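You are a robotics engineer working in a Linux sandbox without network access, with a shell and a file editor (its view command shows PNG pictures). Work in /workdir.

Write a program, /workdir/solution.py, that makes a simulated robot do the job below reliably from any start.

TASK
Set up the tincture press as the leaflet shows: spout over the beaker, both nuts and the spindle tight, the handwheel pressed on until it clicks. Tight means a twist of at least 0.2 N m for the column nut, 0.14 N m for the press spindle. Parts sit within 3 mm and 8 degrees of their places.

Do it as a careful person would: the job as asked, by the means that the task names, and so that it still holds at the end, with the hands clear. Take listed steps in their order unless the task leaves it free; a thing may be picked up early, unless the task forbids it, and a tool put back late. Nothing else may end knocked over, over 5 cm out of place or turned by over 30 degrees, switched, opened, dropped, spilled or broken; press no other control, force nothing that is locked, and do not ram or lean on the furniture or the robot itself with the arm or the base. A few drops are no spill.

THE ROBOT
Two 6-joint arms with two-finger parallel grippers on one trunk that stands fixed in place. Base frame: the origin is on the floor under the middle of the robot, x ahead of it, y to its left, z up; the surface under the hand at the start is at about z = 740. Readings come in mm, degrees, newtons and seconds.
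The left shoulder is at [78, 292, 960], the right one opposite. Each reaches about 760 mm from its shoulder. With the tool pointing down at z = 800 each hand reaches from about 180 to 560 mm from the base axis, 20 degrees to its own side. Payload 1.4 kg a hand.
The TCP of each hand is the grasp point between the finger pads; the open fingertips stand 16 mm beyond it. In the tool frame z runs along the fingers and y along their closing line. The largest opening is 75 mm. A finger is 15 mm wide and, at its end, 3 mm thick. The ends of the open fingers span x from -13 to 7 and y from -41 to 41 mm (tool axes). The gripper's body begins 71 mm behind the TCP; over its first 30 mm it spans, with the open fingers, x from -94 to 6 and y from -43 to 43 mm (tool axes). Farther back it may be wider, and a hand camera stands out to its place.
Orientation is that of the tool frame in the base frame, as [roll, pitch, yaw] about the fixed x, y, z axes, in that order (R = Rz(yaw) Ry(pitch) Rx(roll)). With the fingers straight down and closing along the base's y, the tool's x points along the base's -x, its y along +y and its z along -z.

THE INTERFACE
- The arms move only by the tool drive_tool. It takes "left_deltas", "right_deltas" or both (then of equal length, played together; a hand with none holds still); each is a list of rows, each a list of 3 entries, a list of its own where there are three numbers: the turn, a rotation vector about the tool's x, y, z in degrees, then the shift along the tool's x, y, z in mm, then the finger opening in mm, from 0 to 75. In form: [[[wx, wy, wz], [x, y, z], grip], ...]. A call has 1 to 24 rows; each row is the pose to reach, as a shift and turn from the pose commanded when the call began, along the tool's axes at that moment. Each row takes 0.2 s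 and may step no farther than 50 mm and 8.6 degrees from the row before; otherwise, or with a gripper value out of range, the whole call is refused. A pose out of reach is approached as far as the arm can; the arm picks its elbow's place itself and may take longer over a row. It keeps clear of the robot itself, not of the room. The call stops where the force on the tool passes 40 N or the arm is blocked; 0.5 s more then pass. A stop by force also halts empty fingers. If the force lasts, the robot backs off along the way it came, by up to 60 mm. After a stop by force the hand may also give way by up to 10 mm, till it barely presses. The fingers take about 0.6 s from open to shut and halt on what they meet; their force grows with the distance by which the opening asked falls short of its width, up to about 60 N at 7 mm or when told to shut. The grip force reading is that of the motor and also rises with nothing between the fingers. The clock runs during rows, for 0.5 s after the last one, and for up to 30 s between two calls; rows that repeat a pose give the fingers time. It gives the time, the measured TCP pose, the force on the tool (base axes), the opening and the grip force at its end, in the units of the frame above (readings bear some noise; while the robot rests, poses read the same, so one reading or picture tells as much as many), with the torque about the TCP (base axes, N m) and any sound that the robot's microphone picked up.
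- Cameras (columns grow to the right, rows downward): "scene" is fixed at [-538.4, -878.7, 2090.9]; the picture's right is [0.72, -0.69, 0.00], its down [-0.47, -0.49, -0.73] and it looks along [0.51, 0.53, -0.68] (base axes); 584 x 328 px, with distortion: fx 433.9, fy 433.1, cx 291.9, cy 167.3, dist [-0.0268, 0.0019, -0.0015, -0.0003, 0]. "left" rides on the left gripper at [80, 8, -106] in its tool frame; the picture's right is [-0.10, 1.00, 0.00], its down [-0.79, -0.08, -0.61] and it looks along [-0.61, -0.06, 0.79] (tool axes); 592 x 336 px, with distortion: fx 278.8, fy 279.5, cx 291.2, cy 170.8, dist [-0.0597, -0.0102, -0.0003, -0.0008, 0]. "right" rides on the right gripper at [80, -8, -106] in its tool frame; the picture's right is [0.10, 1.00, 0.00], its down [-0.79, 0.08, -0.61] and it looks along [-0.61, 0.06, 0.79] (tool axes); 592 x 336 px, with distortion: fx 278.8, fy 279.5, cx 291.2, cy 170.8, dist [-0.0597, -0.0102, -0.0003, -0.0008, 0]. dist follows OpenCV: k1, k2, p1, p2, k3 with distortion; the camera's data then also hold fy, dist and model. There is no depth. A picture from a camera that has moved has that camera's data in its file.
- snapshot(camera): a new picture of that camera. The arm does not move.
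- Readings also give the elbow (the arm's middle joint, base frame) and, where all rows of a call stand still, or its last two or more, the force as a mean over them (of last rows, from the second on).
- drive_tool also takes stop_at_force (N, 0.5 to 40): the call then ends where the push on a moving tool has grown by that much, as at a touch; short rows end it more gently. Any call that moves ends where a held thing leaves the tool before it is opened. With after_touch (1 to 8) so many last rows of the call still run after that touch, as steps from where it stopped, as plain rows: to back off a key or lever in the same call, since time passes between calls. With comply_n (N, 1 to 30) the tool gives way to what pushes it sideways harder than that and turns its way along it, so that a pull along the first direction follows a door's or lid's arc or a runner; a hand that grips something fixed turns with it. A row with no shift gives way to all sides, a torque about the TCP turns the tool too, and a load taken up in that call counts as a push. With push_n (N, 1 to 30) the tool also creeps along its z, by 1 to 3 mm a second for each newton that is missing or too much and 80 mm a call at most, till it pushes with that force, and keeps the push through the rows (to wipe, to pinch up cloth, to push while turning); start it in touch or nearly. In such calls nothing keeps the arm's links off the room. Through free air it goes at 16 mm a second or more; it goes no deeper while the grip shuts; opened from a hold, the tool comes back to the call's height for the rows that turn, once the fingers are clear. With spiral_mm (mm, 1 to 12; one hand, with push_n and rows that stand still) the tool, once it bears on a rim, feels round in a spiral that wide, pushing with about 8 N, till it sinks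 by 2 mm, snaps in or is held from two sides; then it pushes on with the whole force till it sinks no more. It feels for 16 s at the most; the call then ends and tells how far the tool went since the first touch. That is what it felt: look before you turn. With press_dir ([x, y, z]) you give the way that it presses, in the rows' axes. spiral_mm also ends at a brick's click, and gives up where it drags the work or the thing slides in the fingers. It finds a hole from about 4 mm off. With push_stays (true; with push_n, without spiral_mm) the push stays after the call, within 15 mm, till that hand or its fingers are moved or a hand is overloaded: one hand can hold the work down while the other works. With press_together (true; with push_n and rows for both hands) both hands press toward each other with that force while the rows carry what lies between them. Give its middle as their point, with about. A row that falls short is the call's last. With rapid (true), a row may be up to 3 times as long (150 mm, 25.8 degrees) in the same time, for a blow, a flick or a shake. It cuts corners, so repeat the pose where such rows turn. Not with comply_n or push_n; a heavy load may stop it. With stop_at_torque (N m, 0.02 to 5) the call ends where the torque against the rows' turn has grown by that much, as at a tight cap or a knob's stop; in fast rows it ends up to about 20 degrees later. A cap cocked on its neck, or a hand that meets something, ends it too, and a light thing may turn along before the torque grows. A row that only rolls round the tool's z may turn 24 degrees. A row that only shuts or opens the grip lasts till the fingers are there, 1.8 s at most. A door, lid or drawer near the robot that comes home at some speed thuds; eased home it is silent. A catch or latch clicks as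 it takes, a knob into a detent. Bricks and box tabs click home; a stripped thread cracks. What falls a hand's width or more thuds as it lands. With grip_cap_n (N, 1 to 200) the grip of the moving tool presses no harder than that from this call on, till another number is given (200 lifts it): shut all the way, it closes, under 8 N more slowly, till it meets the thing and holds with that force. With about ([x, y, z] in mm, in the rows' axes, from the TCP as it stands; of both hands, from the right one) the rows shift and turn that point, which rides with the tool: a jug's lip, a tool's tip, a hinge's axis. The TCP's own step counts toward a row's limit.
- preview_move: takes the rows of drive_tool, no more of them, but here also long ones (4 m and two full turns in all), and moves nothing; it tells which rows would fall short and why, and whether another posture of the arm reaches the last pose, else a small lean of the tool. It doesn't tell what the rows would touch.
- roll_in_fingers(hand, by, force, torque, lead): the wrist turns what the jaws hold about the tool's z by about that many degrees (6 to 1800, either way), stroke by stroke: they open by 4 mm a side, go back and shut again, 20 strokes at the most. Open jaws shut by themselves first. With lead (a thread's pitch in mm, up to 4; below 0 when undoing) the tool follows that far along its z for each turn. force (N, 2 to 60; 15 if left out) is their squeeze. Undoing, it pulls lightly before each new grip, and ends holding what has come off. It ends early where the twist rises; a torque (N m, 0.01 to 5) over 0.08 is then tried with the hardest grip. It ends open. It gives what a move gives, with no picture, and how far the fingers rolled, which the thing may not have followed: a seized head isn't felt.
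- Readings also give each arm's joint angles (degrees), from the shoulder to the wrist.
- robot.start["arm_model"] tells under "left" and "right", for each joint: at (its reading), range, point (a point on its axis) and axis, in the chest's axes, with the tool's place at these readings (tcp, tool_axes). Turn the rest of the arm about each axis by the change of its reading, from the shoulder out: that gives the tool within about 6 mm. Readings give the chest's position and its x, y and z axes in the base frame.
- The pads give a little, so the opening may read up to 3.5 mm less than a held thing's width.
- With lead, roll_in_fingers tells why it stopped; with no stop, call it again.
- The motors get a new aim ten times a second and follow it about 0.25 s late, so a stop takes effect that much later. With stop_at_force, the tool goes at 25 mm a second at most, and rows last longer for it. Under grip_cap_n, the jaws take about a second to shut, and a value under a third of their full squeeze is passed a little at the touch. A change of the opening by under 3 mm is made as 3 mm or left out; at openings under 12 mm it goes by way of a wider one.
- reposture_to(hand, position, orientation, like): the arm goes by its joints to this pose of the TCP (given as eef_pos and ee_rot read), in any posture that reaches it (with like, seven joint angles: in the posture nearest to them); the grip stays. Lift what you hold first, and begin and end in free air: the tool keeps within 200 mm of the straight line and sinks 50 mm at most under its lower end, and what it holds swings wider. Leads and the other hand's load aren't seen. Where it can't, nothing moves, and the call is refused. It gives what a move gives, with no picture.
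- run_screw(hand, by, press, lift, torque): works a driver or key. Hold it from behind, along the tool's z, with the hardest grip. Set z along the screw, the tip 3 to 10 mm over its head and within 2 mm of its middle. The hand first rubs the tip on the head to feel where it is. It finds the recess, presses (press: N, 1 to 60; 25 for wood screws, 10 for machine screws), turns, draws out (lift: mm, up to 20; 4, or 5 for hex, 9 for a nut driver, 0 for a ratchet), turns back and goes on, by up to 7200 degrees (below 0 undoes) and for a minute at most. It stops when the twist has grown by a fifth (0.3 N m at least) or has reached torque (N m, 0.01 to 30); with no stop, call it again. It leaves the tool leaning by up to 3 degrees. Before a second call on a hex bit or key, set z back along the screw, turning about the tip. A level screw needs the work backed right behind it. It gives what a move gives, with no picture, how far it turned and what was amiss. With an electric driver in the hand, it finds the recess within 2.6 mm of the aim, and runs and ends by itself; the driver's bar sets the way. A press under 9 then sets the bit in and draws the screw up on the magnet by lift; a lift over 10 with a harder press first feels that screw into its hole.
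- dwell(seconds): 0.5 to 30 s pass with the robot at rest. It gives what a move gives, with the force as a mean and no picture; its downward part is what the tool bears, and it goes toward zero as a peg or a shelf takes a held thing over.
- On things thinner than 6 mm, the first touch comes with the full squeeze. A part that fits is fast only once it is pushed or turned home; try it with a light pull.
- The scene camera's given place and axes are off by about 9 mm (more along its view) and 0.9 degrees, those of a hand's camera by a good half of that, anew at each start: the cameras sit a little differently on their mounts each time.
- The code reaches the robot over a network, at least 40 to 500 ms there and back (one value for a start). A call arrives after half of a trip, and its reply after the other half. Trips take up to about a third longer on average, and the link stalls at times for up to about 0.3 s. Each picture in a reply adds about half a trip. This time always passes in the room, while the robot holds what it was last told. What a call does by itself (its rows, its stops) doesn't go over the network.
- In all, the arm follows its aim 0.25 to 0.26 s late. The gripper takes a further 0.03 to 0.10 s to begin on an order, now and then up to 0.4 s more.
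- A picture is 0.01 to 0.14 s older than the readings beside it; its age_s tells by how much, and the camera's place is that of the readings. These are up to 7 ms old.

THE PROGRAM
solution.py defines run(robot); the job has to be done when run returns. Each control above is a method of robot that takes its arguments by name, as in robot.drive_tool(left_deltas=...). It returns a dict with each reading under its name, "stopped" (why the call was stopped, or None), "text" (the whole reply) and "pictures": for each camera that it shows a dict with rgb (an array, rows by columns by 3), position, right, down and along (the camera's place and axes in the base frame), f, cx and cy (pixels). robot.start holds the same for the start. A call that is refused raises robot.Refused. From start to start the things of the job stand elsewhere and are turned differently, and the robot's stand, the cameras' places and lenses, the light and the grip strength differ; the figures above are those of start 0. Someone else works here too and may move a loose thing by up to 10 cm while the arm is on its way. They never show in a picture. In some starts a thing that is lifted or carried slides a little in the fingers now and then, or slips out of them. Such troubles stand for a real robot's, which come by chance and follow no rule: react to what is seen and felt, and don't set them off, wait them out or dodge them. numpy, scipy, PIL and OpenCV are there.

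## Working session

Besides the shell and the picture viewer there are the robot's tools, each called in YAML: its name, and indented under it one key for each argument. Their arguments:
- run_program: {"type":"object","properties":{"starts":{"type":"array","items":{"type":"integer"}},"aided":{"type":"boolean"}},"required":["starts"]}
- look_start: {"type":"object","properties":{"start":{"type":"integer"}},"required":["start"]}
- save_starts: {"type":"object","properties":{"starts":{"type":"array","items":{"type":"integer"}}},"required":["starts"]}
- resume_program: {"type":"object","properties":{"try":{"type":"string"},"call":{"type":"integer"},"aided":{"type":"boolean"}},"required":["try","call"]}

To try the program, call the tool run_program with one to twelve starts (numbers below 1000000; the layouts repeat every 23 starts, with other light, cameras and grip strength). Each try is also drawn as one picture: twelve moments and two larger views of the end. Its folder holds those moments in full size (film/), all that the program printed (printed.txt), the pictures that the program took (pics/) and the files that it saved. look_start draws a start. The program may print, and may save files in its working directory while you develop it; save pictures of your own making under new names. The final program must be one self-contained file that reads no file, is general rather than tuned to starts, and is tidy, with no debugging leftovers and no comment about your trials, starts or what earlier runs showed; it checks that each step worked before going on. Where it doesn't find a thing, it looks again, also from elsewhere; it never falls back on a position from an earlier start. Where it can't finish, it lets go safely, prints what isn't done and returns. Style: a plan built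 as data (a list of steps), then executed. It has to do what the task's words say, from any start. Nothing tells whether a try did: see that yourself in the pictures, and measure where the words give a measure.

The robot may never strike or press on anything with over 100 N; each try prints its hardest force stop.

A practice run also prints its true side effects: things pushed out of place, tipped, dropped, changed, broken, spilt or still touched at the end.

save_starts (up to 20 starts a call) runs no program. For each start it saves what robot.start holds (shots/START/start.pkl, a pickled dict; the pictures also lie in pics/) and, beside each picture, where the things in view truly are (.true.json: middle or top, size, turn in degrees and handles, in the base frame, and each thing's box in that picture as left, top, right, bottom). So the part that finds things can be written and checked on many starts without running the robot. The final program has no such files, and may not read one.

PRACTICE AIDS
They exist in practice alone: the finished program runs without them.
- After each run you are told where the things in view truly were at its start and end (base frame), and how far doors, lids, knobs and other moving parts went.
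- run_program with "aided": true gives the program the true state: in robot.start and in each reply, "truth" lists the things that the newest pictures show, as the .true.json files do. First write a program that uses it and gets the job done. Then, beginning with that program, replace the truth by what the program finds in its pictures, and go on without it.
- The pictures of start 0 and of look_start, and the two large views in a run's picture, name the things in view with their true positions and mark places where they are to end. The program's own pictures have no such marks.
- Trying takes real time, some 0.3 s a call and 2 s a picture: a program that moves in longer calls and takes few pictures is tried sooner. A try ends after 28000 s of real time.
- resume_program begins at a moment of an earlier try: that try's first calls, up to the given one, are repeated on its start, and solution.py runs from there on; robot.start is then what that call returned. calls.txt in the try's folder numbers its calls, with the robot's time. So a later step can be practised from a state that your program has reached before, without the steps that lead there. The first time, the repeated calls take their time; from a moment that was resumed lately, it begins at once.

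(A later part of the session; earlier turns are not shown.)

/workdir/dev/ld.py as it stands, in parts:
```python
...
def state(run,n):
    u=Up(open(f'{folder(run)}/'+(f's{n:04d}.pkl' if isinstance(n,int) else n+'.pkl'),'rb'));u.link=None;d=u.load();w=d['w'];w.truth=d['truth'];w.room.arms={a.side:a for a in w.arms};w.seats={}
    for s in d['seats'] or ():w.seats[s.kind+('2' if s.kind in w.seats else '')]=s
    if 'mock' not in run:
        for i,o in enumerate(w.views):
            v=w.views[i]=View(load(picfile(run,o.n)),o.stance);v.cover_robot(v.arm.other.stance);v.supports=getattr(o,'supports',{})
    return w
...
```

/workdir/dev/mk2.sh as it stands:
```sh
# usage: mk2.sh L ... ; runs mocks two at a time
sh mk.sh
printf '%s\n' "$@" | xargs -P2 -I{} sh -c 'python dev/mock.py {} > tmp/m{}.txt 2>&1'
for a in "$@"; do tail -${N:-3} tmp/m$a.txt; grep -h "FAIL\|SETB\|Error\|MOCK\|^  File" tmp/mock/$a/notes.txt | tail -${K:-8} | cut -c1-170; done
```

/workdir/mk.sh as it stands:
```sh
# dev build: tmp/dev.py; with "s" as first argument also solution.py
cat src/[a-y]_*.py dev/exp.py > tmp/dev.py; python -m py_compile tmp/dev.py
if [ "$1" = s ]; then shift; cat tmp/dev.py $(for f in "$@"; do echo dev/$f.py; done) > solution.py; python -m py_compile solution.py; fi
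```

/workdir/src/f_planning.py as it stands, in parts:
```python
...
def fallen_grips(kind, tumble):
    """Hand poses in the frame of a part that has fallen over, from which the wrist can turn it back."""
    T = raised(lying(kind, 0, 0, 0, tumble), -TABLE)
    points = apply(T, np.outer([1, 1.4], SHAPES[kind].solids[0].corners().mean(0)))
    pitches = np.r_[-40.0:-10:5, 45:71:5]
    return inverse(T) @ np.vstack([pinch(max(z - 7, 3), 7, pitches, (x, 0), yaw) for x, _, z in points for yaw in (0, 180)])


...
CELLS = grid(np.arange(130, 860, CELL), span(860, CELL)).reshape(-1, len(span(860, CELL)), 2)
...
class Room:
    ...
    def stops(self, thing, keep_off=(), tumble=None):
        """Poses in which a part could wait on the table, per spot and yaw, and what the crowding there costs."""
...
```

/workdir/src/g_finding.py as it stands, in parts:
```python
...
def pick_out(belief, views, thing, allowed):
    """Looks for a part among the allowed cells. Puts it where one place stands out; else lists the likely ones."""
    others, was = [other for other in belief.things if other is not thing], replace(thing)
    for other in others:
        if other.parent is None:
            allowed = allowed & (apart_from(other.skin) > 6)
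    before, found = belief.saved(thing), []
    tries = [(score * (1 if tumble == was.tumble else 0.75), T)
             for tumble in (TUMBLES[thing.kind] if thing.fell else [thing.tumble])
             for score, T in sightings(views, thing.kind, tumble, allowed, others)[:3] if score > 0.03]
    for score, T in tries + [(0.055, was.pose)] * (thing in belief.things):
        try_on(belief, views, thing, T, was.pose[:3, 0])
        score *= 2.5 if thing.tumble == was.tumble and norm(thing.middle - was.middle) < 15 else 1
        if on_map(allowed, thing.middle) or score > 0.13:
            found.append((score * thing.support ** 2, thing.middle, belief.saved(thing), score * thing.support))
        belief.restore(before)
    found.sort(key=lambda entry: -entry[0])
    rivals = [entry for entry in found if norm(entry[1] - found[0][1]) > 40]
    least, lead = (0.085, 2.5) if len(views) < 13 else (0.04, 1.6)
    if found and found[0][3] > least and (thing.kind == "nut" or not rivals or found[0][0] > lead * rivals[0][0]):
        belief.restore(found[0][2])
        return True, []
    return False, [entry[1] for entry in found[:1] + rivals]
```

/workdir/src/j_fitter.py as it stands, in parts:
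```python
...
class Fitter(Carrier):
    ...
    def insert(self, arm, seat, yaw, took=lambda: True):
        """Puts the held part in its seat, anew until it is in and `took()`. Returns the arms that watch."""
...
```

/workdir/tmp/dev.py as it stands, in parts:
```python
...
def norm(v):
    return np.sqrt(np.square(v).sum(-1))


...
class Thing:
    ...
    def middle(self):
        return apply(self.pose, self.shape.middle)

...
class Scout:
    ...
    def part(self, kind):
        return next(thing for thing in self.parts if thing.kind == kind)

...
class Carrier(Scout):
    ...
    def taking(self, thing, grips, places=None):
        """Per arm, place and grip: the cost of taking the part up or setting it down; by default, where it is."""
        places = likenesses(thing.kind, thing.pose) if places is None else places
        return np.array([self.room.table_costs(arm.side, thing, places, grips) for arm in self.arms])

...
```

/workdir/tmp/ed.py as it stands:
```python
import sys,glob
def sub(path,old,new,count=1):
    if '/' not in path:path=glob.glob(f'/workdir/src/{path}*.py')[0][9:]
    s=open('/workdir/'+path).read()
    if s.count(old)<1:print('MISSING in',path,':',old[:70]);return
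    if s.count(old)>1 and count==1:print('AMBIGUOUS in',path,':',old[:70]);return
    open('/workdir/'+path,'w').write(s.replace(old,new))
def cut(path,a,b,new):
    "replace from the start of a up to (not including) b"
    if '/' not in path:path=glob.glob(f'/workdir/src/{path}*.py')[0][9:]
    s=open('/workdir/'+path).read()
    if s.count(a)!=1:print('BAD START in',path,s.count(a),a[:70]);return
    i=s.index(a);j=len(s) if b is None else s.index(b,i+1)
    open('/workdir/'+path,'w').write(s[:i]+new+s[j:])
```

```bash
cd /workdir/tmp && cat > e23.py <<'EOF'
from ed import *
sub('g_','tries + [(0.055, was.pose)]','tries + [(0.0, was.pose)]')
sub('g_','''        score *= 2.5 if thing.tumble == was.tumble and norm(thing.middle - was.middle) < 15 else 1
''','''        if thing.tumble == was.tumble and norm(thing.middle - was.middle) < 15:
            score = 2.5 * max(score, 0.055 * (thing.support > 0.55))
''')
EOF
python e23.py; cd ..; sh mk.sh; cat > tmp/t59.py <<'EOF'
import sys;sys.path.insert(0,'/workdir/dev')
from ld import *
for n in (38,40,74,76,78,92,94):
    w=state('024_start15',n);t=w.part('basket');t0=time.time()
    r=pick_out(w.belief,w.views,t,norm(CELLS-t.middle[:2])<200);print(n,r,t.middle.round(),t.tumble,round(t.support,2),round(time.time()-t0,1))
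w=state('024_start14',82);t=w.part('block');w.whim=0
grips=fallen_grips(t.kind,t.tumble)
(places, crowding), (relays, later) = (w.room.stops(t, (), t.tumble - by) for by in (90, 0))
onward = (w.taking(t, grips, places) + crowding[..., None]).min((1, 2), initial=np.inf)
print(onward.round(1));print(w.taking(t,grips).round(1))
EOF
python tmp/t59.py
```

```text
38 (True, []) [451. 316. 769.] 90 0.8 0.4
40 (True, []) [450. 319. 769.] 90 0.78 0.4
74 (True, []) [449. 321. 769.] 90 0.55 0.3
76 (True, []) [452. 319. 769.] 90 0.59 0.4
78 (True, []) [449. 320. 769.] 90 0.89 0.4
92 (True, []) [448. 320. 769.] 90 0.65 0.3
94 (True, []) [447. 320. 768.] 90 0.81 0.4
[[inf inf inf inf inf inf inf inf 0.3 inf inf inf inf inf inf inf inf inf inf inf inf inf inf inf inf inf inf inf inf inf inf inf 0.3 0.3 0.2 0.2 inf inf inf inf inf inf inf inf inf inf inf inf]
 [inf inf inf inf inf inf inf inf 2.1 inf inf inf inf inf inf inf inf inf inf inf inf inf inf inf inf inf inf inf inf inf inf inf 1.6 0.9 0.6 0.4 inf inf inf inf inf inf inf inf inf inf inf inf]]
[[[inf inf 0.9 0.4 0.2 0.1 0.5 0.7 inf inf inf inf 0.4 0.3 0.2 0.2 0.1 0.1 inf inf inf inf inf inf inf inf 0.9 0.3 0.2 0.1 0.6 0.8 inf inf inf inf 0.4 0.3 0.2 0.2 0.1 0.1 inf inf inf inf inf inf]]

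 [[inf inf inf inf inf inf inf inf inf inf inf inf inf inf inf inf inf inf inf inf inf inf inf inf inf inf inf inf inf inf inf inf inf inf inf inf inf inf inf inf inf inf inf inf inf inf inf inf]]]
```

```bash
cd /workdir; N=1 K=4 sh dev/mk2.sh 16 22; sh mk.sh s; cp -r src old/src_025
```

```text
L16 t 1803 calls 849 pics 283 cpu 136 not home: [] 
L22 t 1738 calls 847 pics 297 cpu 119 not home: [] 
```

run_program:
  starts: [46,47,48,49,50,51,56,62,63,65,67,68]
  aided: true

```text
start 46: the program ran to its end; ended at 1039 s after 487 calls; force stops 0; side effects: none; picture: runs/025_start46/film.png
truly, at the start (base frame, mm): press base middle [457.0, 246.0, 842.0], turned 73.0 degrees; small beaker middle [417.0, -218.0, 760.0], turned -19.0 degrees; drip pan middle [329.0, 490.0, 751.0], turned 174.0 degrees; drain plate middle [221.0, 49.0, 745.0], turned 31.0 degrees; press basket middle [230.0, 414.0, 775.0], turned 6.0 degrees; herb bundle middle [205.0, 248.0, 764.0], turned 132.0 degrees; press piston middle [289.0, 238.0, 755.0], turned 96.0 degrees; pressure block middle [449.0, 415.0, 752.0], turned 32.0 degrees; crossbar middle [377.0, -53.0, 751.0], turned 107.0 degrees; column nut middle [459.0, -140.0, 747.0], turned -107.0 degrees; column nut middle [492.0, -78.0, 747.0], turned 166.0 degrees; press spindle middle [499.0, -317.0, 751.0], turned -51.0 degrees; handwheel middle [542.0, -163.0, 749.0], turned -32.0 degrees; screw rest middle [388.0, -300.0, 757.0], turned -90.0 degrees; cleaning cloth middle [383.0, -692.0, 921.0], its own corners [[313.0, -614.0, 913.0], [309.0, -624.0, 919.0], [294.0, -632.0, 922.0], [318.0, -613.0, 929.0]], 27% lying open; watering can middle [628.0, -700.0, 1061.0], turned 0.0 degrees
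truly, at the end (base frame, mm): press base middle [457.0, 246.0, 842.0], turned 73.0 degrees; small beaker middle [500.0, 232.0, 780.0], turned 30.0 degrees; drip pan middle [448.0, 249.0, 813.0], turned 73.0 degrees; drain plate middle [436.0, 254.0, 810.0], turned -164.0 degrees; press basket middle [436.0, 255.0, 840.0], turned 39.0 degrees; herb bundle middle [318.0, -176.0, 764.0], turned 61.0 degrees; press piston middle [272.0, 458.0, 755.0], turned -92.0 degrees; pressure block middle [449.0, 415.0, 752.0], turned 32.0 degrees; crossbar middle [377.0, -53.0, 751.0], turned 107.0 degrees; column nut middle [459.0, -140.0, 747.0], turned -107.0 degrees; column nut middle [492.0, -78.0, 747.0], turned 166.0 degrees; press spindle middle [499.0, -317.0, 751.0], turned -51.0 degrees; handwheel middle [542.0, -163.0, 749.0], turned -32.0 degrees; screw rest middle [388.0, -300.0, 757.0], turned -90.0 degrees; cleaning cloth middle [383.0, -692.0, 921.0], its own corners [[313.0, -614.0, 913.0], [309.0, -624.0, 919.0], [294.0, -632.0, 922.0], [318.0, -613.0, 929.0]], 27% lying open
Not done: put the herb bundle in the basket; put the piston in the basket; set the pressure block on the piston; lay the crossbar on the columns; tighten the first column nut; tighten the second column nut; screw the spindle in tight; press the handwheel on until it clicks

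start 47: the program ran to its end; ended at 2421 s after 1061 calls; force stops 0; side effects: none; picture: runs/025_start47/film.png
truly, at the start (base frame, mm): press base middle [514.0, 48.0, 842.0], turned -100.0 degrees; small beaker middle [320.0, -152.0, 760.0], turned -14.0 degrees; drip pan middle [329.0, 124.0, 751.0], turned -101.0 degrees; drain plate middle [324.0, 252.0, 745.0], turned 129.0 degrees; press basket middle [426.0, 437.0, 775.0], turned -54.0 degrees; herb bundle middle [424.0, 261.0, 764.0], turned -23.0 degrees; press piston middle [369.0, 611.0, 755.0], turned -89.0 degrees; pressure block middle [305.0, -62.0, 752.0], turned 167.0 degrees; crossbar middle [599.0, -163.0, 751.0], turned -8.0 degrees; column nut middle [459.0, -165.0, 747.0], turned -91.0 degrees; column nut middle [642.0, 39.0, 747.0], turned -104.0 degrees; press spindle middle [428.0, -358.0, 751.0], turned -172.0 degrees; handwheel middle [307.0, -240.0, 749.0], turned 160.0 degrees; cleaning cloth middle [483.0, -642.0, 921.0], its own corners [[413.0, -564.0, 913.0], [409.0, -574.0, 919.0], [394.0, -582.0, 922.0], [418.0, -563.0, 929.0]], 27% lying open; screw rest middle [488.0, -250.0, 757.0], turned -90.0 degrees
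truly, at the end (base frame, mm): press base middle [365.0, -45.0, 842.0], turned -90.0 degrees; small beaker middle [319.0, -45.0, 780.0], turned 38.0 degrees; drip pan middle [375.0, -45.0, 813.0], turned -92.0 degrees; press basket middle [386.0, -44.0, 840.0], turned 176.0 degrees; press piston middle [387.0, -45.0, 878.0], turned 119.0 degrees; pressure block middle [387.0, -44.0, 895.0], turned 121.0 degrees; crossbar middle [387.0, -45.0, 929.0], turned 90.0 degrees; column nut middle [387.0, -117.0, 943.0], turned -166.0 degrees; column nut middle [387.0, 27.0, 943.0], turned -87.0 degrees; press spindle middle [387.0, -46.0, 946.0], turned -122.0 degrees; handwheel middle [387.0, -45.0, 985.0], turned 129.0 degrees; cleaning cloth middle [483.0, -642.0, 921.0], its own corners [[413.0, -564.0, 913.0], [409.0, -574.0, 919.0], [394.0, -582.0, 922.0], [418.0, -563.0, 929.0]], 27% lying open; screw rest middle [488.0, -250.0, 757.0], turned -90.0 degrees
The press is set up.

start 48: the program ran to its end; ended at 2142 s after 1030 calls; force stops 0; side effects: none; picture: runs/025_start48/film.png
truly, at the start (base frame, mm): press base middle [510.0, 94.0, 842.0], turned -28.0 degrees; small beaker middle [315.0, -173.0, 760.0], turned 21.0 degrees; drip pan middle [480.0, 417.0, 751.0], turned 88.0 degrees; drain plate middle [462.0, 275.0, 745.0], turned -165.0 degrees; press basket middle [341.0, 338.0, 775.0], turned -93.0 degrees; herb bundle middle [301.0, 255.0, 764.0], turned 97.0 degrees; press piston middle [638.0, 395.0, 755.0], turned -11.0 degrees; pressure block middle [333.0, 66.0, 752.0], turned -158.0 degrees; crossbar middle [491.0, -413.0, 751.0], turned 179.0 degrees; column nut middle [622.0, -183.0, 747.0], turned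 -74.0 degrees; column nut middle [438.0, -75.0, 747.0], turned 142.0 degrees; press spindle middle [405.0, -199.0, 751.0], turned 36.0 degrees; handwheel middle [752.0, -247.0, 749.0], turned 39.0 degrees; screw rest middle [488.0, -300.0, 757.0], turned -90.0 degrees; cleaning cloth middle [483.0, -692.0, 921.0], its own corners [[413.0, -614.0, 913.0], [409.0, -624.0, 919.0], [394.0, -632.0, 922.0], [418.0, -613.0, 929.0]], 27% lying open
truly, at the end (base frame, mm): press base middle [391.0, 78.0, 842.0], turned 1.0 degrees; small beaker middle [392.0, 32.0, 780.0], turned 112.0 degrees; drip pan middle [391.0, 87.0, 813.0], turned 0.0 degrees; press basket middle [390.0, 99.0, 840.0], turned -154.0 degrees; press piston middle [390.0, 98.0, 878.0], turned -34.0 degrees; pressure block middle [390.0, 99.0, 895.0], turned -95.0 degrees; crossbar middle [390.0, 99.0, 929.0], turned 1.0 degrees; column nut middle [318.0, 99.0, 943.0], turned 16.0 degrees; column nut middle [462.0, 101.0, 943.0], turned 147.0 degrees; press spindle middle [390.0, 99.0, 946.0], turned -147.0 degrees; handwheel middle [390.0, 99.0, 985.0], turned 68.0 degrees; screw rest middle [488.0, -300.0, 757.0], turned -90.0 degrees; cleaning cloth middle [483.0, -692.0, 921.0], its own corners [[413.0, -614.0, 913.0], [409.0, -624.0, 919.0], [394.0, -632.0, 922.0], [418.0, -613.0, 929.0]], 27% lying open
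The press is set up.

start 49: the program ran to its end; ended at 2043 s after 969 calls; force stops 0; side effects: none; picture: runs/025_start49/film.png
truly, at the start (base frame, mm): press base middle [547.0, 18.0, 842.0], turned 20.0 degrees; small beaker middle [651.0, -156.0, 760.0], turned -12.0 degrees; drip pan middle [316.0, 167.0, 751.0], turned 162.0 degrees; drain plate middle [304.0, -59.0, 745.0], turned -176.0 degrees; press basket middle [534.0, 318.0, 775.0], turned 159.0 degrees; herb bundle middle [617.0, 270.0, 764.0], turned -10.0 degrees; press piston middle [348.0, 337.0, 755.0], turned 60.0 degrees; pressure block middle [512.0, 226.0, 752.0], turned 28.0 degrees; crossbar middle [689.0, -333.0, 751.0], turned 56.0 degrees; column nut middle [519.0, -170.0, 747.0], turned -107.0 degrees; column nut middle [372.0, -65.0, 747.0], turned 80.0 degrees; press spindle middle [400.0, -153.0, 751.0], turned 163.0 degrees; handwheel middle [313.0, -307.0, 749.0], turned -81.0 degrees; screw rest middle [488.0, -350.0, 757.0], turned -90.0 degrees
truly, at the end (base frame, mm): press base middle [375.0, -58.0, 842.0], turned 13.0 degrees; small beaker middle [385.0, -102.0, 780.0], turned 75.0 degrees; drip pan middle [373.0, -48.0, 813.0], turned 13.0 degrees; press basket middle [369.0, -37.0, 840.0], turned 156.0 degrees; press piston middle [370.0, -37.0, 878.0], turned 25.0 degrees; pressure block middle [369.0, -37.0, 894.0], turned 26.0 degrees; crossbar middle [370.0, -37.0, 929.0], turned 13.0 degrees; column nut middle [440.0, -20.0, 943.0], turned -54.0 degrees; column nut middle [300.0, -53.0, 943.0], turned 131.0 degrees; press spindle middle [370.0, -37.0, 946.0], turned -87.0 degrees; handwheel middle [370.0, -37.0, 985.0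], turned 22.0 degrees; screw rest middle [488.0, -350.0, 757.0], turned -90.0 degrees
The press is set up.

start 50: the program ran to its end; ended at 2398 s after 1110 calls; force stops 0; side effects: none; picture: runs/025_start50/film.png
truly, at the start (base frame, mm): press base middle [504.0, -65.0, 842.0], turned -73.0 degrees; small beaker middle [346.0, -319.0, 760.0], turned 0.0 degrees; drip pan middle [601.0, 209.0, 751.0], turned 104.0 degrees; drain plate middle [671.0, -67.0, 745.0], turned -101.0 degrees; press basket middle [622.0, 316.0, 775.0], turned -110.0 degrees; herb bundle middle [551.0, 99.0, 764.0], turned 101.0 degrees; press piston middle [452.0, 194.0, 755.0], turned -87.0 degrees; pressure block middle [471.0, 334.0, 752.0], turned -9.0 degrees; crossbar middle [727.0, -391.0, 751.0], turned 90.0 degrees; column nut middle [520.0, -250.0, 747.0], turned 165.0 degrees; column nut middle [370.0, -118.0, 747.0], turned 91.0 degrees; press spindle middle [383.0, -215.0, 751.0], turned -174.0 degrees; handwheel middle [428.0, -318.0, 749.0], turned -64.0 degrees; screw rest middle [538.0, -400.0, 757.0], turned -90.0 degrees
truly, at the end (base frame, mm): press base middle [446.0, -118.0, 842.0], turned -99.0 degrees; small beaker middle [400.0, -111.0, 780.0], turned 44.0 degrees; drip pan middle [455.0, -120.0, 813.0], turned -100.0 degrees; press basket middle [467.0, -123.0, 840.0], turned -112.0 degrees; press piston middle [468.0, -123.0, 878.0], turned -138.0 degrees; pressure block middle [468.0, -123.0, 895.0], turned -40.0 degrees; crossbar middle [468.0, -122.0, 929.0], turned -99.0 degrees; column nut middle [456.0, -193.0, 943.0], turned 106.0 degrees; column nut middle [479.0, -51.0, 943.0], turned 129.0 degrees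; press spindle middle [468.0, -122.0, 946.0], turned -134.0 degrees; handwheel middle [468.0, -122.0, 985.0], turned -59.0 degrees; screw rest middle [538.0, -400.0, 757.0], turned -90.0 degrees
The press is set up.

start 51: the program ran to its end; ended at 2462 s after 1060 calls; force stops 0; side effects: none; picture: runs/025_start51/film.png
truly, at the start (base frame, mm): press base middle [577.0, 186.0, 842.0], turned 93.0 degrees; small beaker middle [339.0, 196.0, 760.0], turned -171.0 degrees; drip pan middle [496.0, 541.0, 751.0], turned -165.0 degrees; drain plate middle [358.0, 278.0, 745.0], turned -173.0 degrees; press basket middle [642.0, 528.0, 775.0], turned 123.0 degrees; herb bundle middle [396.0, 536.0, 764.0], turned 35.0 degrees; press piston middle [531.0, 389.0, 755.0], turned 131.0 degrees; pressure block middle [435.0, 228.0, 752.0], turned 30.0 degrees; crossbar middle [695.0, -113.0, 751.0], turned -152.0 degrees; column nut middle [440.0, -297.0, 747.0], turned 69.0 degrees; column nut middle [577.0, -15.0, 747.0], turned 124.0 degrees; press spindle middle [471.0, 26.0, 751.0], turned 93.0 degrees; handwheel middle [405.0, -35.0, 749.0], turned -99.0 degrees; screw rest middle [538.0, -150.0, 757.0], turned -90.0 degrees
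truly, at the end (base frame, mm): press base middle [457.0, 176.0, 842.0], turned 88.0 degrees; small beaker middle [503.0, 175.0, 780.0], turned -122.0 degrees; drip pan middle [447.0, 177.0, 813.0], turned 89.0 degrees; press basket middle [434.0, 177.0, 840.0], turned 100.0 degrees; press piston middle [435.0, 177.0, 878.0], turned 123.0 degrees; pressure block middle [435.0, 177.0, 895.0], turned 35.0 degrees; crossbar middle [435.0, 177.0, 929.0], turned 88.0 degrees; column nut middle [433.0, 105.0, 943.0], turned 173.0 degrees; column nut middle [437.0, 249.0, 943.0], turned 131.0 degrees; press spindle middle [435.0, 177.0, 946.0], turned -170.0 degrees; handwheel middle [435.0, 177.0, 985.0], turned -72.0 degrees; cleaning cloth middle [533.0, -542.0, 921.0], its own corners [[463.0, -464.0, 913.0], [459.0, -474.0, 919.0], [444.0, -482.0, 922.0], [468.0, -463.0, 929.0]], 27% lying open; screw rest middle [538.0, -150.0, 757.0], turned -90.0 degrees
The press is set up.

start 56: the program ran to its end; ended at 2731 s after 1053 calls; force stops 0; side effects: none; picture: runs/025_start56/film.png
truly, at the start (base frame, mm): press base middle [508.0, -84.0, 842.0], turned -138.0 degrees; small beaker middle [496.0, -271.0, 760.0], turned -36.0 degrees; drip pan middle [507.0, 129.0, 751.0], turned 160.0 degrees; drain plate middle [360.0, 336.0, 745.0], turned -131.0 degrees; press basket middle [566.0, 254.0, 775.0], turned 30.0 degrees; herb bundle middle [586.0, 399.0, 764.0], turned -16.0 degrees; press piston middle [461.0, 349.0, 755.0], turned 150.0 degrees; pressure block middle [335.0, 199.0, 752.0], turned -31.0 degrees; crossbar middle [607.0, -323.0, 751.0], turned -83.0 degrees; column nut middle [304.0, -140.0, 747.0], turned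 -6.0 degrees; column nut middle [411.0, -328.0, 747.0], turned -165.0 degrees; press spindle middle [337.0, -278.0, 751.0], turned 110.0 degrees; handwheel middle [361.0, -418.0, 749.0], turned 69.0 degrees; screw rest middle [488.0, -400.0, 757.0], turned -90.0 degrees
truly, at the end (base frame, mm): press base middle [389.0, -73.0, 842.0], turned -102.0 degrees; small beaker middle [344.0, -62.0, 780.0], turned -55.0 degrees; drip pan middle [398.0, -74.0, 813.0], turned -104.0 degrees; press basket middle [409.0, -76.0, 840.0], turned -54.0 degrees; press piston middle [410.0, -76.0, 878.0], turned 57.0 degrees; pressure block middle [409.0, -76.0, 895.0], turned -83.0 degrees; crossbar middle [410.0, -77.0, 929.0], turned 78.0 degrees; column nut middle [425.0, -7.0, 943.0], turned 37.0 degrees; column nut middle [395.0, -148.0, 943.0], turned -112.0 degrees; press spindle middle [410.0, -77.0, 946.0], turned -118.0 degrees; handwheel middle [410.0, -77.0, 985.0], turned 136.0 degrees; screw rest middle [488.0, -400.0, 757.0], turned -90.0 degrees
The press is set up.

start 62: the program ran to its end; ended at 2315 s after 1018 calls; force stops 0; side effects: none; picture: runs/025_start62/film.png
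truly, at the start (base frame, mm): press base middle [553.0, 56.0, 842.0], turned -23.0 degrees; small beaker middle [635.0, -333.0, 760.0], turned 47.0 degrees; drip pan middle [704.0, 460.0, 751.0], turned 169.0 degrees; drain plate middle [397.0, 332.0, 745.0], turned 7.0 degrees; press basket middle [577.0, 309.0, 775.0], turned 77.0 degrees; herb bundle middle [606.0, 424.0, 764.0], turned 51.0 degrees; press piston middle [421.0, 473.0, 755.0], turned 140.0 degrees; pressure block middle [375.0, 29.0, 752.0], turned -136.0 degrees; crossbar middle [565.0, -112.0, 751.0], turned -171.0 degrees; column nut middle [508.0, -230.0, 747.0], turned 140.0 degrees; column nut middle [437.0, -99.0, 747.0], turned 67.0 degrees; press spindle middle [401.0, -255.0, 751.0], turned -27.0 degrees; handwheel middle [367.0, -106.0, 749.0], turned -3.0 degrees; screw rest middle [538.0, -300.0, 757.0], turned -90.0 degrees; cleaning cloth middle [533.0, -692.0, 921.0], its own corners [[463.0, -614.0, 913.0], [459.0, -624.0, 919.0], [444.0, -632.0, 922.0], [468.0, -613.0, 929.0]], 27% lying open
truly, at the end (base frame, mm): press base middle [467.0, 76.0, 842.0], turned 10.0 degrees; small beaker middle [475.0, 31.0, 780.0], turned 147.0 degrees; drip pan middle [465.0, 86.0, 813.0], turned 10.0 degrees; press basket middle [462.0, 98.0, 840.0], turned 104.0 degrees; press piston middle [462.0, 98.0, 878.0], turned 126.0 degrees; pressure block middle [462.0, 98.0, 895.0], turned -121.0 degrees; crossbar middle [463.0, 98.0, 929.0], turned -170.0 degrees; column nut middle [392.0, 86.0, 943.0], turned 144.0 degrees; column nut middle [534.0, 110.0, 943.0], turned 78.0 degrees; press spindle middle [463.0, 98.0, 946.0], turned -150.0 degrees; handwheel middle [463.0, 98.0,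 985.0], turned 22.0 degrees; screw rest middle [538.0, -300.0, 757.0], turned -90.0 degrees; cleaning cloth middle [533.0, -692.0, 921.0], its own corners [[463.0, -614.0, 913.0], [459.0, -624.0, 919.0], [444.0, -632.0, 922.0], [468.0, -613.0, 929.0]], 27% lying open
The press is set up.

start 63: the program ran to its end; ended at 1377 s after 715 calls; force stops 0; side effects: tp pan is still touched; picture: runs/025_start63/film.png
truly, at the start (base frame, mm): press base middle [601.0, 33.0, 842.0], turned -84.0 degrees; small beaker middle [439.0, -299.0, 760.0], turned 7.0 degrees; drip pan middle [657.0, 314.0, 751.0], turned 86.0 degrees; drain plate middle [387.0, -55.0, 745.0], turned -34.0 degrees; press basket middle [550.0, 402.0, 775.0], turned 166.0 degrees; herb bundle middle [418.0, 235.0, 764.0], turned 155.0 degrees; press piston middle [382.0, 334.0, 755.0], turned 11.0 degrees; pressure block middle [482.0, 312.0, 752.0], turned 116.0 degrees; crossbar middle [565.0, -146.0, 751.0], turned -15.0 degrees; column nut middle [673.0, -318.0, 747.0], turned 100.0 degrees; column nut middle [341.0, -253.0, 747.0], turned -154.0 degrees; press spindle middle [454.0, -228.0, 751.0], turned -171.0 degrees; handwheel middle [362.0, -185.0, 749.0], turned 101.0 degrees; screw rest middle [538.0, -300.0, 757.0], turned -90.0 degrees
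truly, at the end (base frame, mm): press base middle [480.0, 117.0, 842.0], turned -32.0 degrees; small beaker middle [455.0, 79.0, 780.0], turned 24.0 degrees; drip pan middle [239.0, 367.0, 1009.0], turned -61.0 degrees; drain plate middle [249.0, 373.0, 1007.0], turned -57.0 degrees; press basket middle [550.0, 402.0, 775.0], turned 166.0 degrees; herb bundle middle [354.0, -113.0, 764.0], turned 89.0 degrees; press piston middle [382.0, 334.0, 755.0], turned 11.0 degrees; pressure block middle [482.0, 312.0, 752.0], turned 116.0 degrees; crossbar middle [565.0, -146.0, 751.0], turned -15.0 degrees; column nut middle [673.0, -318.0, 747.0], turned 100.0 degrees; column nut middle [341.0, -253.0, 747.0], turned -154.0 degrees; press spindle middle [454.0, -228.0, 751.0], turned -171.0 degrees; handwheel middle [362.0, -185.0, 749.0], turned 101.0 degrees; screw rest middle [538.0, -300.0, 757.0], turned -90.0 degrees; cleaning cloth middle [533.0, -692.0, 921.0], its own corners [[463.0, -614.0, 913.0], [459.0, -624.0, 919.0], [444.0, -632.0, 922.0], [468.0, -613.0, 929.0]], 27% lying open
Not done: stand the basket round the plate; put the herb bundle in the basket; put the piston in the basket; set the pressure block on the piston; lay the crossbar on the columns; tighten the first column nut; tighten the second column nut; screw the spindle in tight; press the handwheel on until it clicks

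start 65: the program ran to its end; ended at 2863 s after 1287 calls; force stops 0; side effects: none; picture: runs/025_start65/film.png
truly, at the start (base frame, mm): press base middle [614.0, -143.0, 842.0], turned 174.0 degrees; small beaker middle [460.0, 40.0, 760.0], turned 75.0 degrees; drip pan middle [619.0, 73.0, 751.0], turned 135.0 degrees; drain plate middle [381.0, 115.0, 745.0], turned 18.0 degrees; press basket middle [731.0, 201.0, 775.0], turned -155.0 degrees; herb bundle middle [620.0, 257.0, 764.0], turned -139.0 degrees; press piston middle [500.0, 236.0, 755.0], turned -51.0 degrees; pressure block middle [467.0, 105.0, 752.0], turned 90.0 degrees; crossbar middle [704.0, -357.0, 751.0], turned -51.0 degrees; column nut middle [429.0, -289.0, 747.0], turned 147.0 degrees; column nut middle [431.0, -100.0, 747.0], turned -95.0 degrees; press spindle middle [442.0, -214.0, 751.0], turned 6.0 degrees; handwheel middle [496.0, -365.0, 749.0], turned -11.0 degrees; screw rest middle [588.0, -450.0, 757.0], turned -90.0 degrees
truly, at the end (base frame, mm): press base middle [506.0, -130.0, 842.0], turned -175.0 degrees; small beaker middle [503.0, -84.0, 780.0], turned -57.0 degrees; drip pan middle [504.0, -164.0, 818.0], turned 171.0 degrees; press basket middle [500.0, -180.0, 847.0], turned 166.0 degrees; press piston middle [499.0, -182.0, 883.0], turned -67.0 degrees; pressure block middle [500.0, -175.0, 902.0], turned 125.0 degrees; crossbar middle [508.0, -151.0, 929.0], turned 5.0 degrees; column nut middle [437.0, -158.0, 943.0], turned -174.0 degrees; column nut middle [580.0, -145.0, 943.0], turned -56.0 degrees; press spindle middle [508.0, -151.0, 946.0], turned -156.0 degrees; handwheel middle [508.0, -151.0, 985.0], turned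 52.0 degrees; screw rest middle [588.0, -450.0, 757.0], turned -90.0 degrees
The press is set up.

start 67: the program ran to its end; ended at 955 s after 529 calls; force stops 0; side effects: none; picture: runs/025_start67/film.png
truly, at the start (base frame, mm): press base middle [569.0, 10.0, 842.0], turned -5.0 degrees; small beaker middle [644.0, -133.0, 760.0], turned -131.0 degrees; drip pan middle [588.0, 197.0, 751.0], turned 36.0 degrees; drain plate middle [439.0, 476.0, 745.0], turned -140.0 degrees; press basket middle [528.0, 359.0, 775.0], turned -113.0 degrees; herb bundle middle [668.0, 312.0, 764.0], turned 97.0 degrees; press piston middle [464.0, 193.0, 755.0], turned 1.0 degrees; pressure block middle [482.0, 264.0, 752.0], turned -83.0 degrees; crossbar middle [478.0, -182.0, 751.0], turned 62.0 degrees; column nut middle [385.0, -109.0, 747.0], turned 3.0 degrees; column nut middle [624.0, -372.0, 747.0], turned 93.0 degrees; press spindle middle [614.0, -264.0, 751.0], turned -51.0 degrees; handwheel middle [436.0, -469.0, 749.0], turned 97.0 degrees; screw rest middle [538.0, -350.0, 757.0], turned -90.0 degrees; cleaning cloth middle [533.0, -742.0, 921.0], its own corners [[463.0, -664.0, 913.0], [459.0, -674.0, 919.0], [444.0, -682.0, 922.0], [468.0, -663.0, 929.0]], 27% lying open
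truly, at the end (base frame, mm): press base middle [479.0, 27.0, 842.0], turned -6.0 degrees; small beaker middle [474.0, -19.0, 780.0], turned -62.0 degrees; drip pan middle [480.0, 37.0, 813.0], turned -7.0 degrees; press basket middle [480.0, 49.0, 840.0], turned -142.0 degrees; herb bundle middle [481.0, 50.0, 839.0], turned 0.0 degrees; pressure block middle [482.0, 264.0, 752.0], turned -83.0 degrees; crossbar middle [477.0, -184.0, 751.0], turned 64.0 degrees; column nut middle [385.0, -109.0, 747.0], turned 3.0 degrees; column nut middle [624.0, -372.0, 747.0], turned 93.0 degrees; press spindle middle [614.0, -264.0, 751.0], turned -51.0 degrees; handwheel middle [436.0, -469.0, 749.0], turned 97.0 degrees; screw rest middle [538.0, -350.0, 757.0], turned -90.0 degrees
Not done: put the piston in the basket; set the pressure block on the piston; lay the crossbar on the columns; tighten the first column nut; tighten the second column nut; screw the spindle in tight; press the handwheel on until it clicks

start 68: the program ran to its end; ended at 2130 s after 1040 calls; force stops 0; side effects: none; picture: runs/025_start68/film.png
truly, at the start (base frame, mm): press base middle [574.0, 8.0, 842.0], turned -178.0 degrees; small beaker middle [364.0, -207.0, 760.0], turned 126.0 degrees; drip pan middle [627.0, 229.0, 751.0], turned 96.0 degrees; drain plate middle [318.0, 54.0, 745.0], turned 140.0 degrees; press basket middle [377.0, 511.0, 775.0], turned -162.0 degrees; herb bundle middle [438.0, 359.0, 764.0], turned -169.0 degrees; press piston middle [572.0, 370.0, 755.0], turned -56.0 degrees; pressure block middle [365.0, 188.0, 752.0], turned 43.0 degrees; crossbar middle [705.0, -308.0, 751.0], turned -18.0 degrees; column nut middle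 [439.0, 132.0, 747.0], turned 65.0 degrees; column nut middle [332.0, -35.0, 747.0], turned 104.0 degrees; press spindle middle [426.0, -39.0, 751.0], turned 112.0 degrees; handwheel middle [422.0, -296.0, 749.0], turned -22.0 degrees; screw rest middle [538.0, -300.0, 757.0], turned -90.0 degrees
truly, at the end (base frame, mm): press base middle [408.0, 56.0, 842.0], turned 136.0 degrees; small beaker middle [440.0, 88.0, 780.0], turned 72.0 degrees; drip pan middle [401.0, 49.0, 813.0], turned 135.0 degrees; press basket middle [392.0, 40.0, 840.0], turned 137.0 degrees; press piston middle [392.0, 39.0, 878.0], turned -121.0 degrees; pressure block middle [392.0, 39.0, 895.0], turned 12.0 degrees; crossbar middle [392.0, 40.0, 929.0], turned -44.0 degrees; column nut middle [444.0, -10.0, 943.0], turned 111.0 degrees; column nut middle [341.0, 90.0, 943.0], turned 130.0 degrees; press spindle middle [392.0, 40.0, 946.0], turned 149.0 degrees; handwheel middle [392.0, 40.0, 985.0], turned 28.0 degrees; screw rest middle [538.0, -300.0, 757.0], turned -90.0 degrees; cleaning cloth middle [533.0, -692.0, 921.0], its own corners [[463.0, -614.0, 913.0], [459.0, -624.0, 919.0], [444.0, -632.0, 922.0], [468.0, -613.0, 929.0]], 27% lying open
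The press is set up.
```

```bash
cd /workdir; for s in 46 47 48 49 50 51 56 62 63 65 67 68; do echo "== $s"; grep -h "SETBACK\|FAILED" runs/025_start$s/notes.txt | cut -c1-170; done; cat dev/nt.sh
```

```text
== 46
 351  784 SETBACK the jaws missed the herb ['stack', 'fetch', 'take', 'reach_for', 'grasp']
 403  869 SETBACK the herb does not show in the fingers ['stack', 'insert']
 424  914 SETBACK the jaws missed the herb ['stack', 'fetch', 'take', 'reach_for', 'grasp']
 437  936 SETBACK the jaws missed the herb ['stack', 'fetch', 'take', 'reach_for', 'grasp']
 474 1002 SETBACK stopped in row 7 (left hand): the held thing left the tool; the commanded pose is now the measured one ['stack', 'insert', 'ease_down', 'bear', 'run', '
 486 1033 FAILED 6 herb
== 47
 865 1915 SETBACK the spindle could not be taken ['screw_on', 'start_thread', 'fetch', 'take']
== 48
 153  267 SETBACK the beaker sits askew ['stack', 'inspect']
== 49
 929 1977 SETBACK something holds the arm back ['press_on', 'stack', 'fetch', 'take', 'reach_for', 'travel', 'run', 'drive']
== 50
 928 1998 SETBACK something holds the arm back ['screw_on', 'start_thread', 'insert', 'travel', 'run', 'drive']
== 51
== 56
 447 1111 SETBACK the way for the bar could not be cleared ['stack', 'fetch', 'take', 'free_up', 'draw_near', 'haul']
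== 62
== 63
 156  334 SETBACK the beaker sits askew ['stack', 'inspect']
 398  814 SETBACK the basket is nowhere to be seen ['stack', 'fetch', 'take', 'reach_for', 'confirm']
 564 1110 SETBACK the basket is nowhere to be seen ['stack', 'fetch', 'take', 'reach_for', 'confirm']
 602 1178 SETBACK the basket is nowhere to be seen ['stack', 'fetch', 'take', 'reach_for', 'confirm']
 666 1290 SETBACK the basket is nowhere to be seen ['stack', 'fetch', 'take', 'reach_for', 'confirm']
 712 1371 SETBACK the basket is nowhere to be seen ['stack', 'fetch', 'take', 'reach_for', 'confirm']
 714 1375 FAILED 5 basket
== 65
 303  621 SETBACK the basket has turned too far in the fingers ['stack', 'insert', 'touch_down']
1067 2332 SETBACK stopped in row 4 (right hand): the held thing left the tool; the commanded pose is now the measured one ['screw_on', 'start_thread', 'insert', 'travel',
== 67
 103  180 SETBACK stopped in row 6 (left hand): the held thing left the tool; the commanded pose is now the measured one ['stack', 'fetch', 'take', 'reach_for', 'grasp', 
 140  268 SETBACK something holds the arm back ['stack', 'insert', 'watch', 'reaches', 'travel', 'run', 'drive']
 164  307 SETBACK stopped in row 6 (left hand): the held thing left the tool; the commanded pose is now the measured one ['stack', 'insert', 'travel', 'run', 'drive']
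 366  668 SETBACK the piston is nowhere to be seen ['stack', 'fetch', 'take', 'reach_for', 'confirm']
 405  736 SETBACK the piston is nowhere to be seen ['stack', 'fetch', 'take', 'reach_for', 'confirm']
 444  804 SETBACK the piston is nowhere to be seen ['stack', 'fetch', 'take', 'reach_for', 'confirm']
 487  882 SETBACK the piston is nowhere to be seen ['stack', 'fetch', 'take', 'reach_for', 'confirm']
 526  950 SETBACK the piston is nowhere to be seen ['stack', 'fetch', 'take', 'reach_for', 'confirm']
 528  953 FAILED 7 piston
== 68
# usage: nt.sh RUN START FROM TO [all]; notes between two call numbers
awk -v a=$3 -v b=$4 '$1>=a && $1<=b' runs/$1_start$2/notes.txt | { if [ -z "$5" ]; then grep -v " see \|  search \|> search\|let_go"; else cat; fi; } | sed 's/^ *\([0-9]*\) *[0-9]* /\1 /;s/  */ /g;s/\[ /[/g;s/\.\]/]/g;s/\. / /g' | cut -c1-${C:-170}
```

```bash
cd /workdir; grep -n "STEP" runs/025_start46/notes.txt | tail -3; C=150 sh dev/nt.sh 025 46 325 490 all | head -120
```

```text
83: 117  282 STEP 4 lay the drain plate on the pan's pin
121: 167  395 STEP 5 stand the basket round the plate
146: 201  449 STEP 6 put the herb bundle in the basket
325 see l
325 examine [290 -200 750] 279.7
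328 see r
328 examine [650 0 750] 279.7
331 see l
331 examine [470 -200 750] 279.7
334 see r
334 examine [650 -200 750] 279.7
336 see r
336 > search True herb s0.30 e[1 8 0] z24 t0/90
336 > confirm False herb s0.30 e[1 8 0] z24 t0/90
339 see l
339 search herb (.) .
339 > search True herb s0.22 e[1 10 0] z24 t0/90
339 > confirm True herb s0.22 e[1 10 0] z24 t0/90
339 grasp L herb [0 -0 0]p180 [-3 0 45]p5
341 see l herb s0.19 e[1 10 0] z24 t0/90
342 > grasp False local[250 256.7 740 ] open67.0 pitch5 herb s0.19 e[1 10 0] z24 t0/90
344 see l
344 search herb (.) .
344 > search True herb s0.29 e[2 7 0] z24 t0/90
344 > confirm True herb s0.29 e[2 7 0] z24 t0/90
344 grasp L herb [0 0 0]p180 [-3 0 45]p5
346 see l herb s0.30 e[2 7 0] z24 t0/90
349 see l herb s0.18 e[2 7 0] z24 t0/90
351 SETBACK the jaws missed the herb ['stack', 'fetch', 'take', 'reach_for', 'grasp']
351 recover
355 take herb .
357 see l
357 search herb (.) .
357 > search True herb s0.24 e[-2 13 0] z24 t0/90
357 > confirm True herb s0.24 e[-2 13 0] z24 t0/90
357 grasp L herb [0 0 0]p180 [-5 0 45]p20
359 see l herb s0.26 e[-2 13 0] z24 t0/90
361 see l herb s0.24 e[-2 13 0] z24 t0/90
364 see l herb s0.25 e[0 15 0] z72 t0/90
364 > grasp True local[9.6 0 45.1] open47.9 pitch20 herb s0.25 e[0 15 0] z72 t0/90
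364 insert L herb 330.0
370 see l r base s0.87 e[1 0 1] z102 t0/0 y-0 basket s0.80 e[1 0 0] z100 t0/0 herb s0.46 e[-4 -7 -2] z182 t11/90
373 see l r base s0.89 e[1 0 1] z102 t0/0 y-0 basket s0.74 e[1 0 0] z100 t0/0 herb s0.25 e[-5 -7 0] z162 t1/91
376 see l r base s0.88 e[1 0 1] z102 t0/0 y-0 basket s0.76 e[1 0 0] z100 t0/0 herb s0.45 e[-9 -10 -3] z163 t16/91
379 see l r base s0.77 e[1 0 1] z102 t0/0 y-0 basket s0.76 e[1 0 0] z100 t0/0 herb s0.23 e[-8 -9 -7] z171 t1/92
382 see l r base s0.71 e[1 0 1] z102 t0/0 y-0 basket s0.73 e[1 0 0] z100 t0/0 herb s0.42 e[-10 -9 -7] z160 t4/90
382 > touch_down rel[-3.6 3.4 53.9] tilt4.4 yaw-30 herb s0.42 e[-10 -9 -7] z160 t4/90
385 see l r base s0.88 e[1 0 1] z102 t0/0 y-0 basket s0.55 e[-7 -4 -6] z106 t0/13 herb s0.42 e[-9 -10 -10] z154 t2/92
388 see l r base s0.83 e[1 0 1] z102 t0/0 y-0 basket s0.49 e[-7 -4 -5] z105 t0/13 herb s0.47 e[-9 -10 -10] z154 t2/92
392 see l r base s0.81 e[1 0 1] z102 t0/0 y-0 basket s0.45 e[-7 -6 -6] z106 t0/13 herb s0.48 e[-9 -10 -11] z154 t2/91
396 see l r base s0.85 e[1 0 1] z102 t0/0 y-0 basket s0.58 e[-7 -5 -5] z105 t0/11 herb s0.46 e[-11 -12 -13] z153 t1/90
400 see l r base s0.78 e[1 0 1] z102 t0/0 y-0 basket s0.40 e[-6 -5 -4] z104 t0/9 herb s0.41 e[-11 -12 -14] z153 t0/90
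400 > ease_down False rel[-0.6 -1.1 40.2] tilt0.4 yaw-30 herb s0.41 e[-11 -12 -14] z153 t0/90 lag[-0.1 0.6 0.3 -0.3 -0.1 0.3]
403 see l r base s0.81 e[1 0 1] z102 t0/0 y-0 basket s0.56 e[-1 -1 0] z100 t0/0 herb s0.34 e[-11 -12 -13] z180 t0/89
403 SETBACK the herb does not show in the fingers ['stack', 'insert']
403 recover
405 set_down L  .
409 see l herb s0.15 e[-1 17 -12] z64 t1/88
411 let_go L
414 see l herb s0.31 e[-3 20 -1] z25 t0/90
415 take herb .
417 see l
417 search herb (.) .
417 > search True herb s0.34 e[1 10 -1] z25 t0/90
417 > confirm True herb s0.34 e[1 10 -1] z25 t0/90
417 grasp L herb [0 0 0]p180 [-5 0 45]p20
419 see l herb s0.31 e[1 10 -1] z25 t0/90
422 see l herb s0.22 e[0 8 0] z24 t0/90
424 SETBACK the jaws missed the herb ['stack', 'fetch', 'take', 'reach_for', 'grasp']
424 recover
428 take herb .
430 see l
430 search herb (.) .
430 > search True herb s0.29 e[-2 7 0] z24 t0/90
430 > confirm True herb s0.29 e[-2 7 0] z24 t0/90
430 grasp L herb [0 0 0]p180 [-4 0 45]p10
432 see l herb s0.31 e[-2 7 0] z24 t0/90
435 see l herb s0.19 e[-2 7 0] z24 t0/90
437 SETBACK the jaws missed the herb ['stack', 'fetch', 'take', 'reach_for', 'grasp']
437 recover
441 take herb .
443 see l
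443 search herb (.) .
443 > search True herb s0.30 e[0 7 0] z24 t0/90
443 > confirm True herb s0.30 e[0 7 0] z24 t0/90
443 grasp L herb [0 0 0]p180 [-6 0 45]p30
445 see l herb s0.32 e[0 7 0] z24 t0/90
448 see l herb s0.27 e[0 7 0] z24 t0/90
451 see l herb s0.22 e[-1 7 0] z64 t1/90
451 > grasp True local[15.9 0 41.4] open51.0 pitch28 herb s0.22 e[-1 7 0] z64 t1/90
451 insert L herb 345.0
456 see l r base s0.74 e[1 1 1] z102 t0/0 y-0 basket s0.66 e[-1 -1 0] z100 t0/0 herb s0.47 e[0 -5 -1] z183 t5/91
459 see l r base s0.79 e[1 1 1] z102 t0/0 y-0 basket s0.54 e[-1 -1 0] z100 t0/0 herb s0.40 e[0 -5 0] z163 t1/86
462 see l r base s0.80 e[1 1 1] z102 t0/0 y-0 basket s0.48 e[-1 -1 0] z100 t0/1 herb s0.41 e[3 -4 0] z153 t2/85
462 > touch_down rel[1.7 -1.4 53.8] tilt1.8 yaw-15 herb s0.41 e[3 -4 0] z153 t2/85
465 see l r base s0.81 e[1 1 1] z102 t0/0 y-0 basket s0.44 e[-1 -1 0] z100 t0/0 herb s0.39 e[2 -4 -2] z149 t1/85
468 see l r base s0.81 e[1 1 1] z102 t0/0 y-0 basket s0.37 e[-1 -2 0] z100 t0/0 herb s0.36 e[3 -5 -2] z149 t1/85
472 see l r base s0.85 e[1 1 1] z102 t0/0 y-0 basket s0.39 e[-1 -2 0] z100 t0/0 herb s0.60 e[1 -9 3] z149 t5/82
474 # drive_tool stopped in row 7 (left hand): the held thing left the tool; the commanded pose is now the measured one
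474 SETBACK stopped in row 7 (left hand): the held thing left the tool; the commanded pose is now the measured one ['stack', 'insert', 'ease_down', 'b
474 recover
476 set_down L  .
480 see l herb s0.15 e[-3 6 -4] z58 t1/82
482 let_go L
485 see l herb s0.27 e[-8 1 0] z24 t0/90
486 FAILED 6 herb
487 END cpu 266
```

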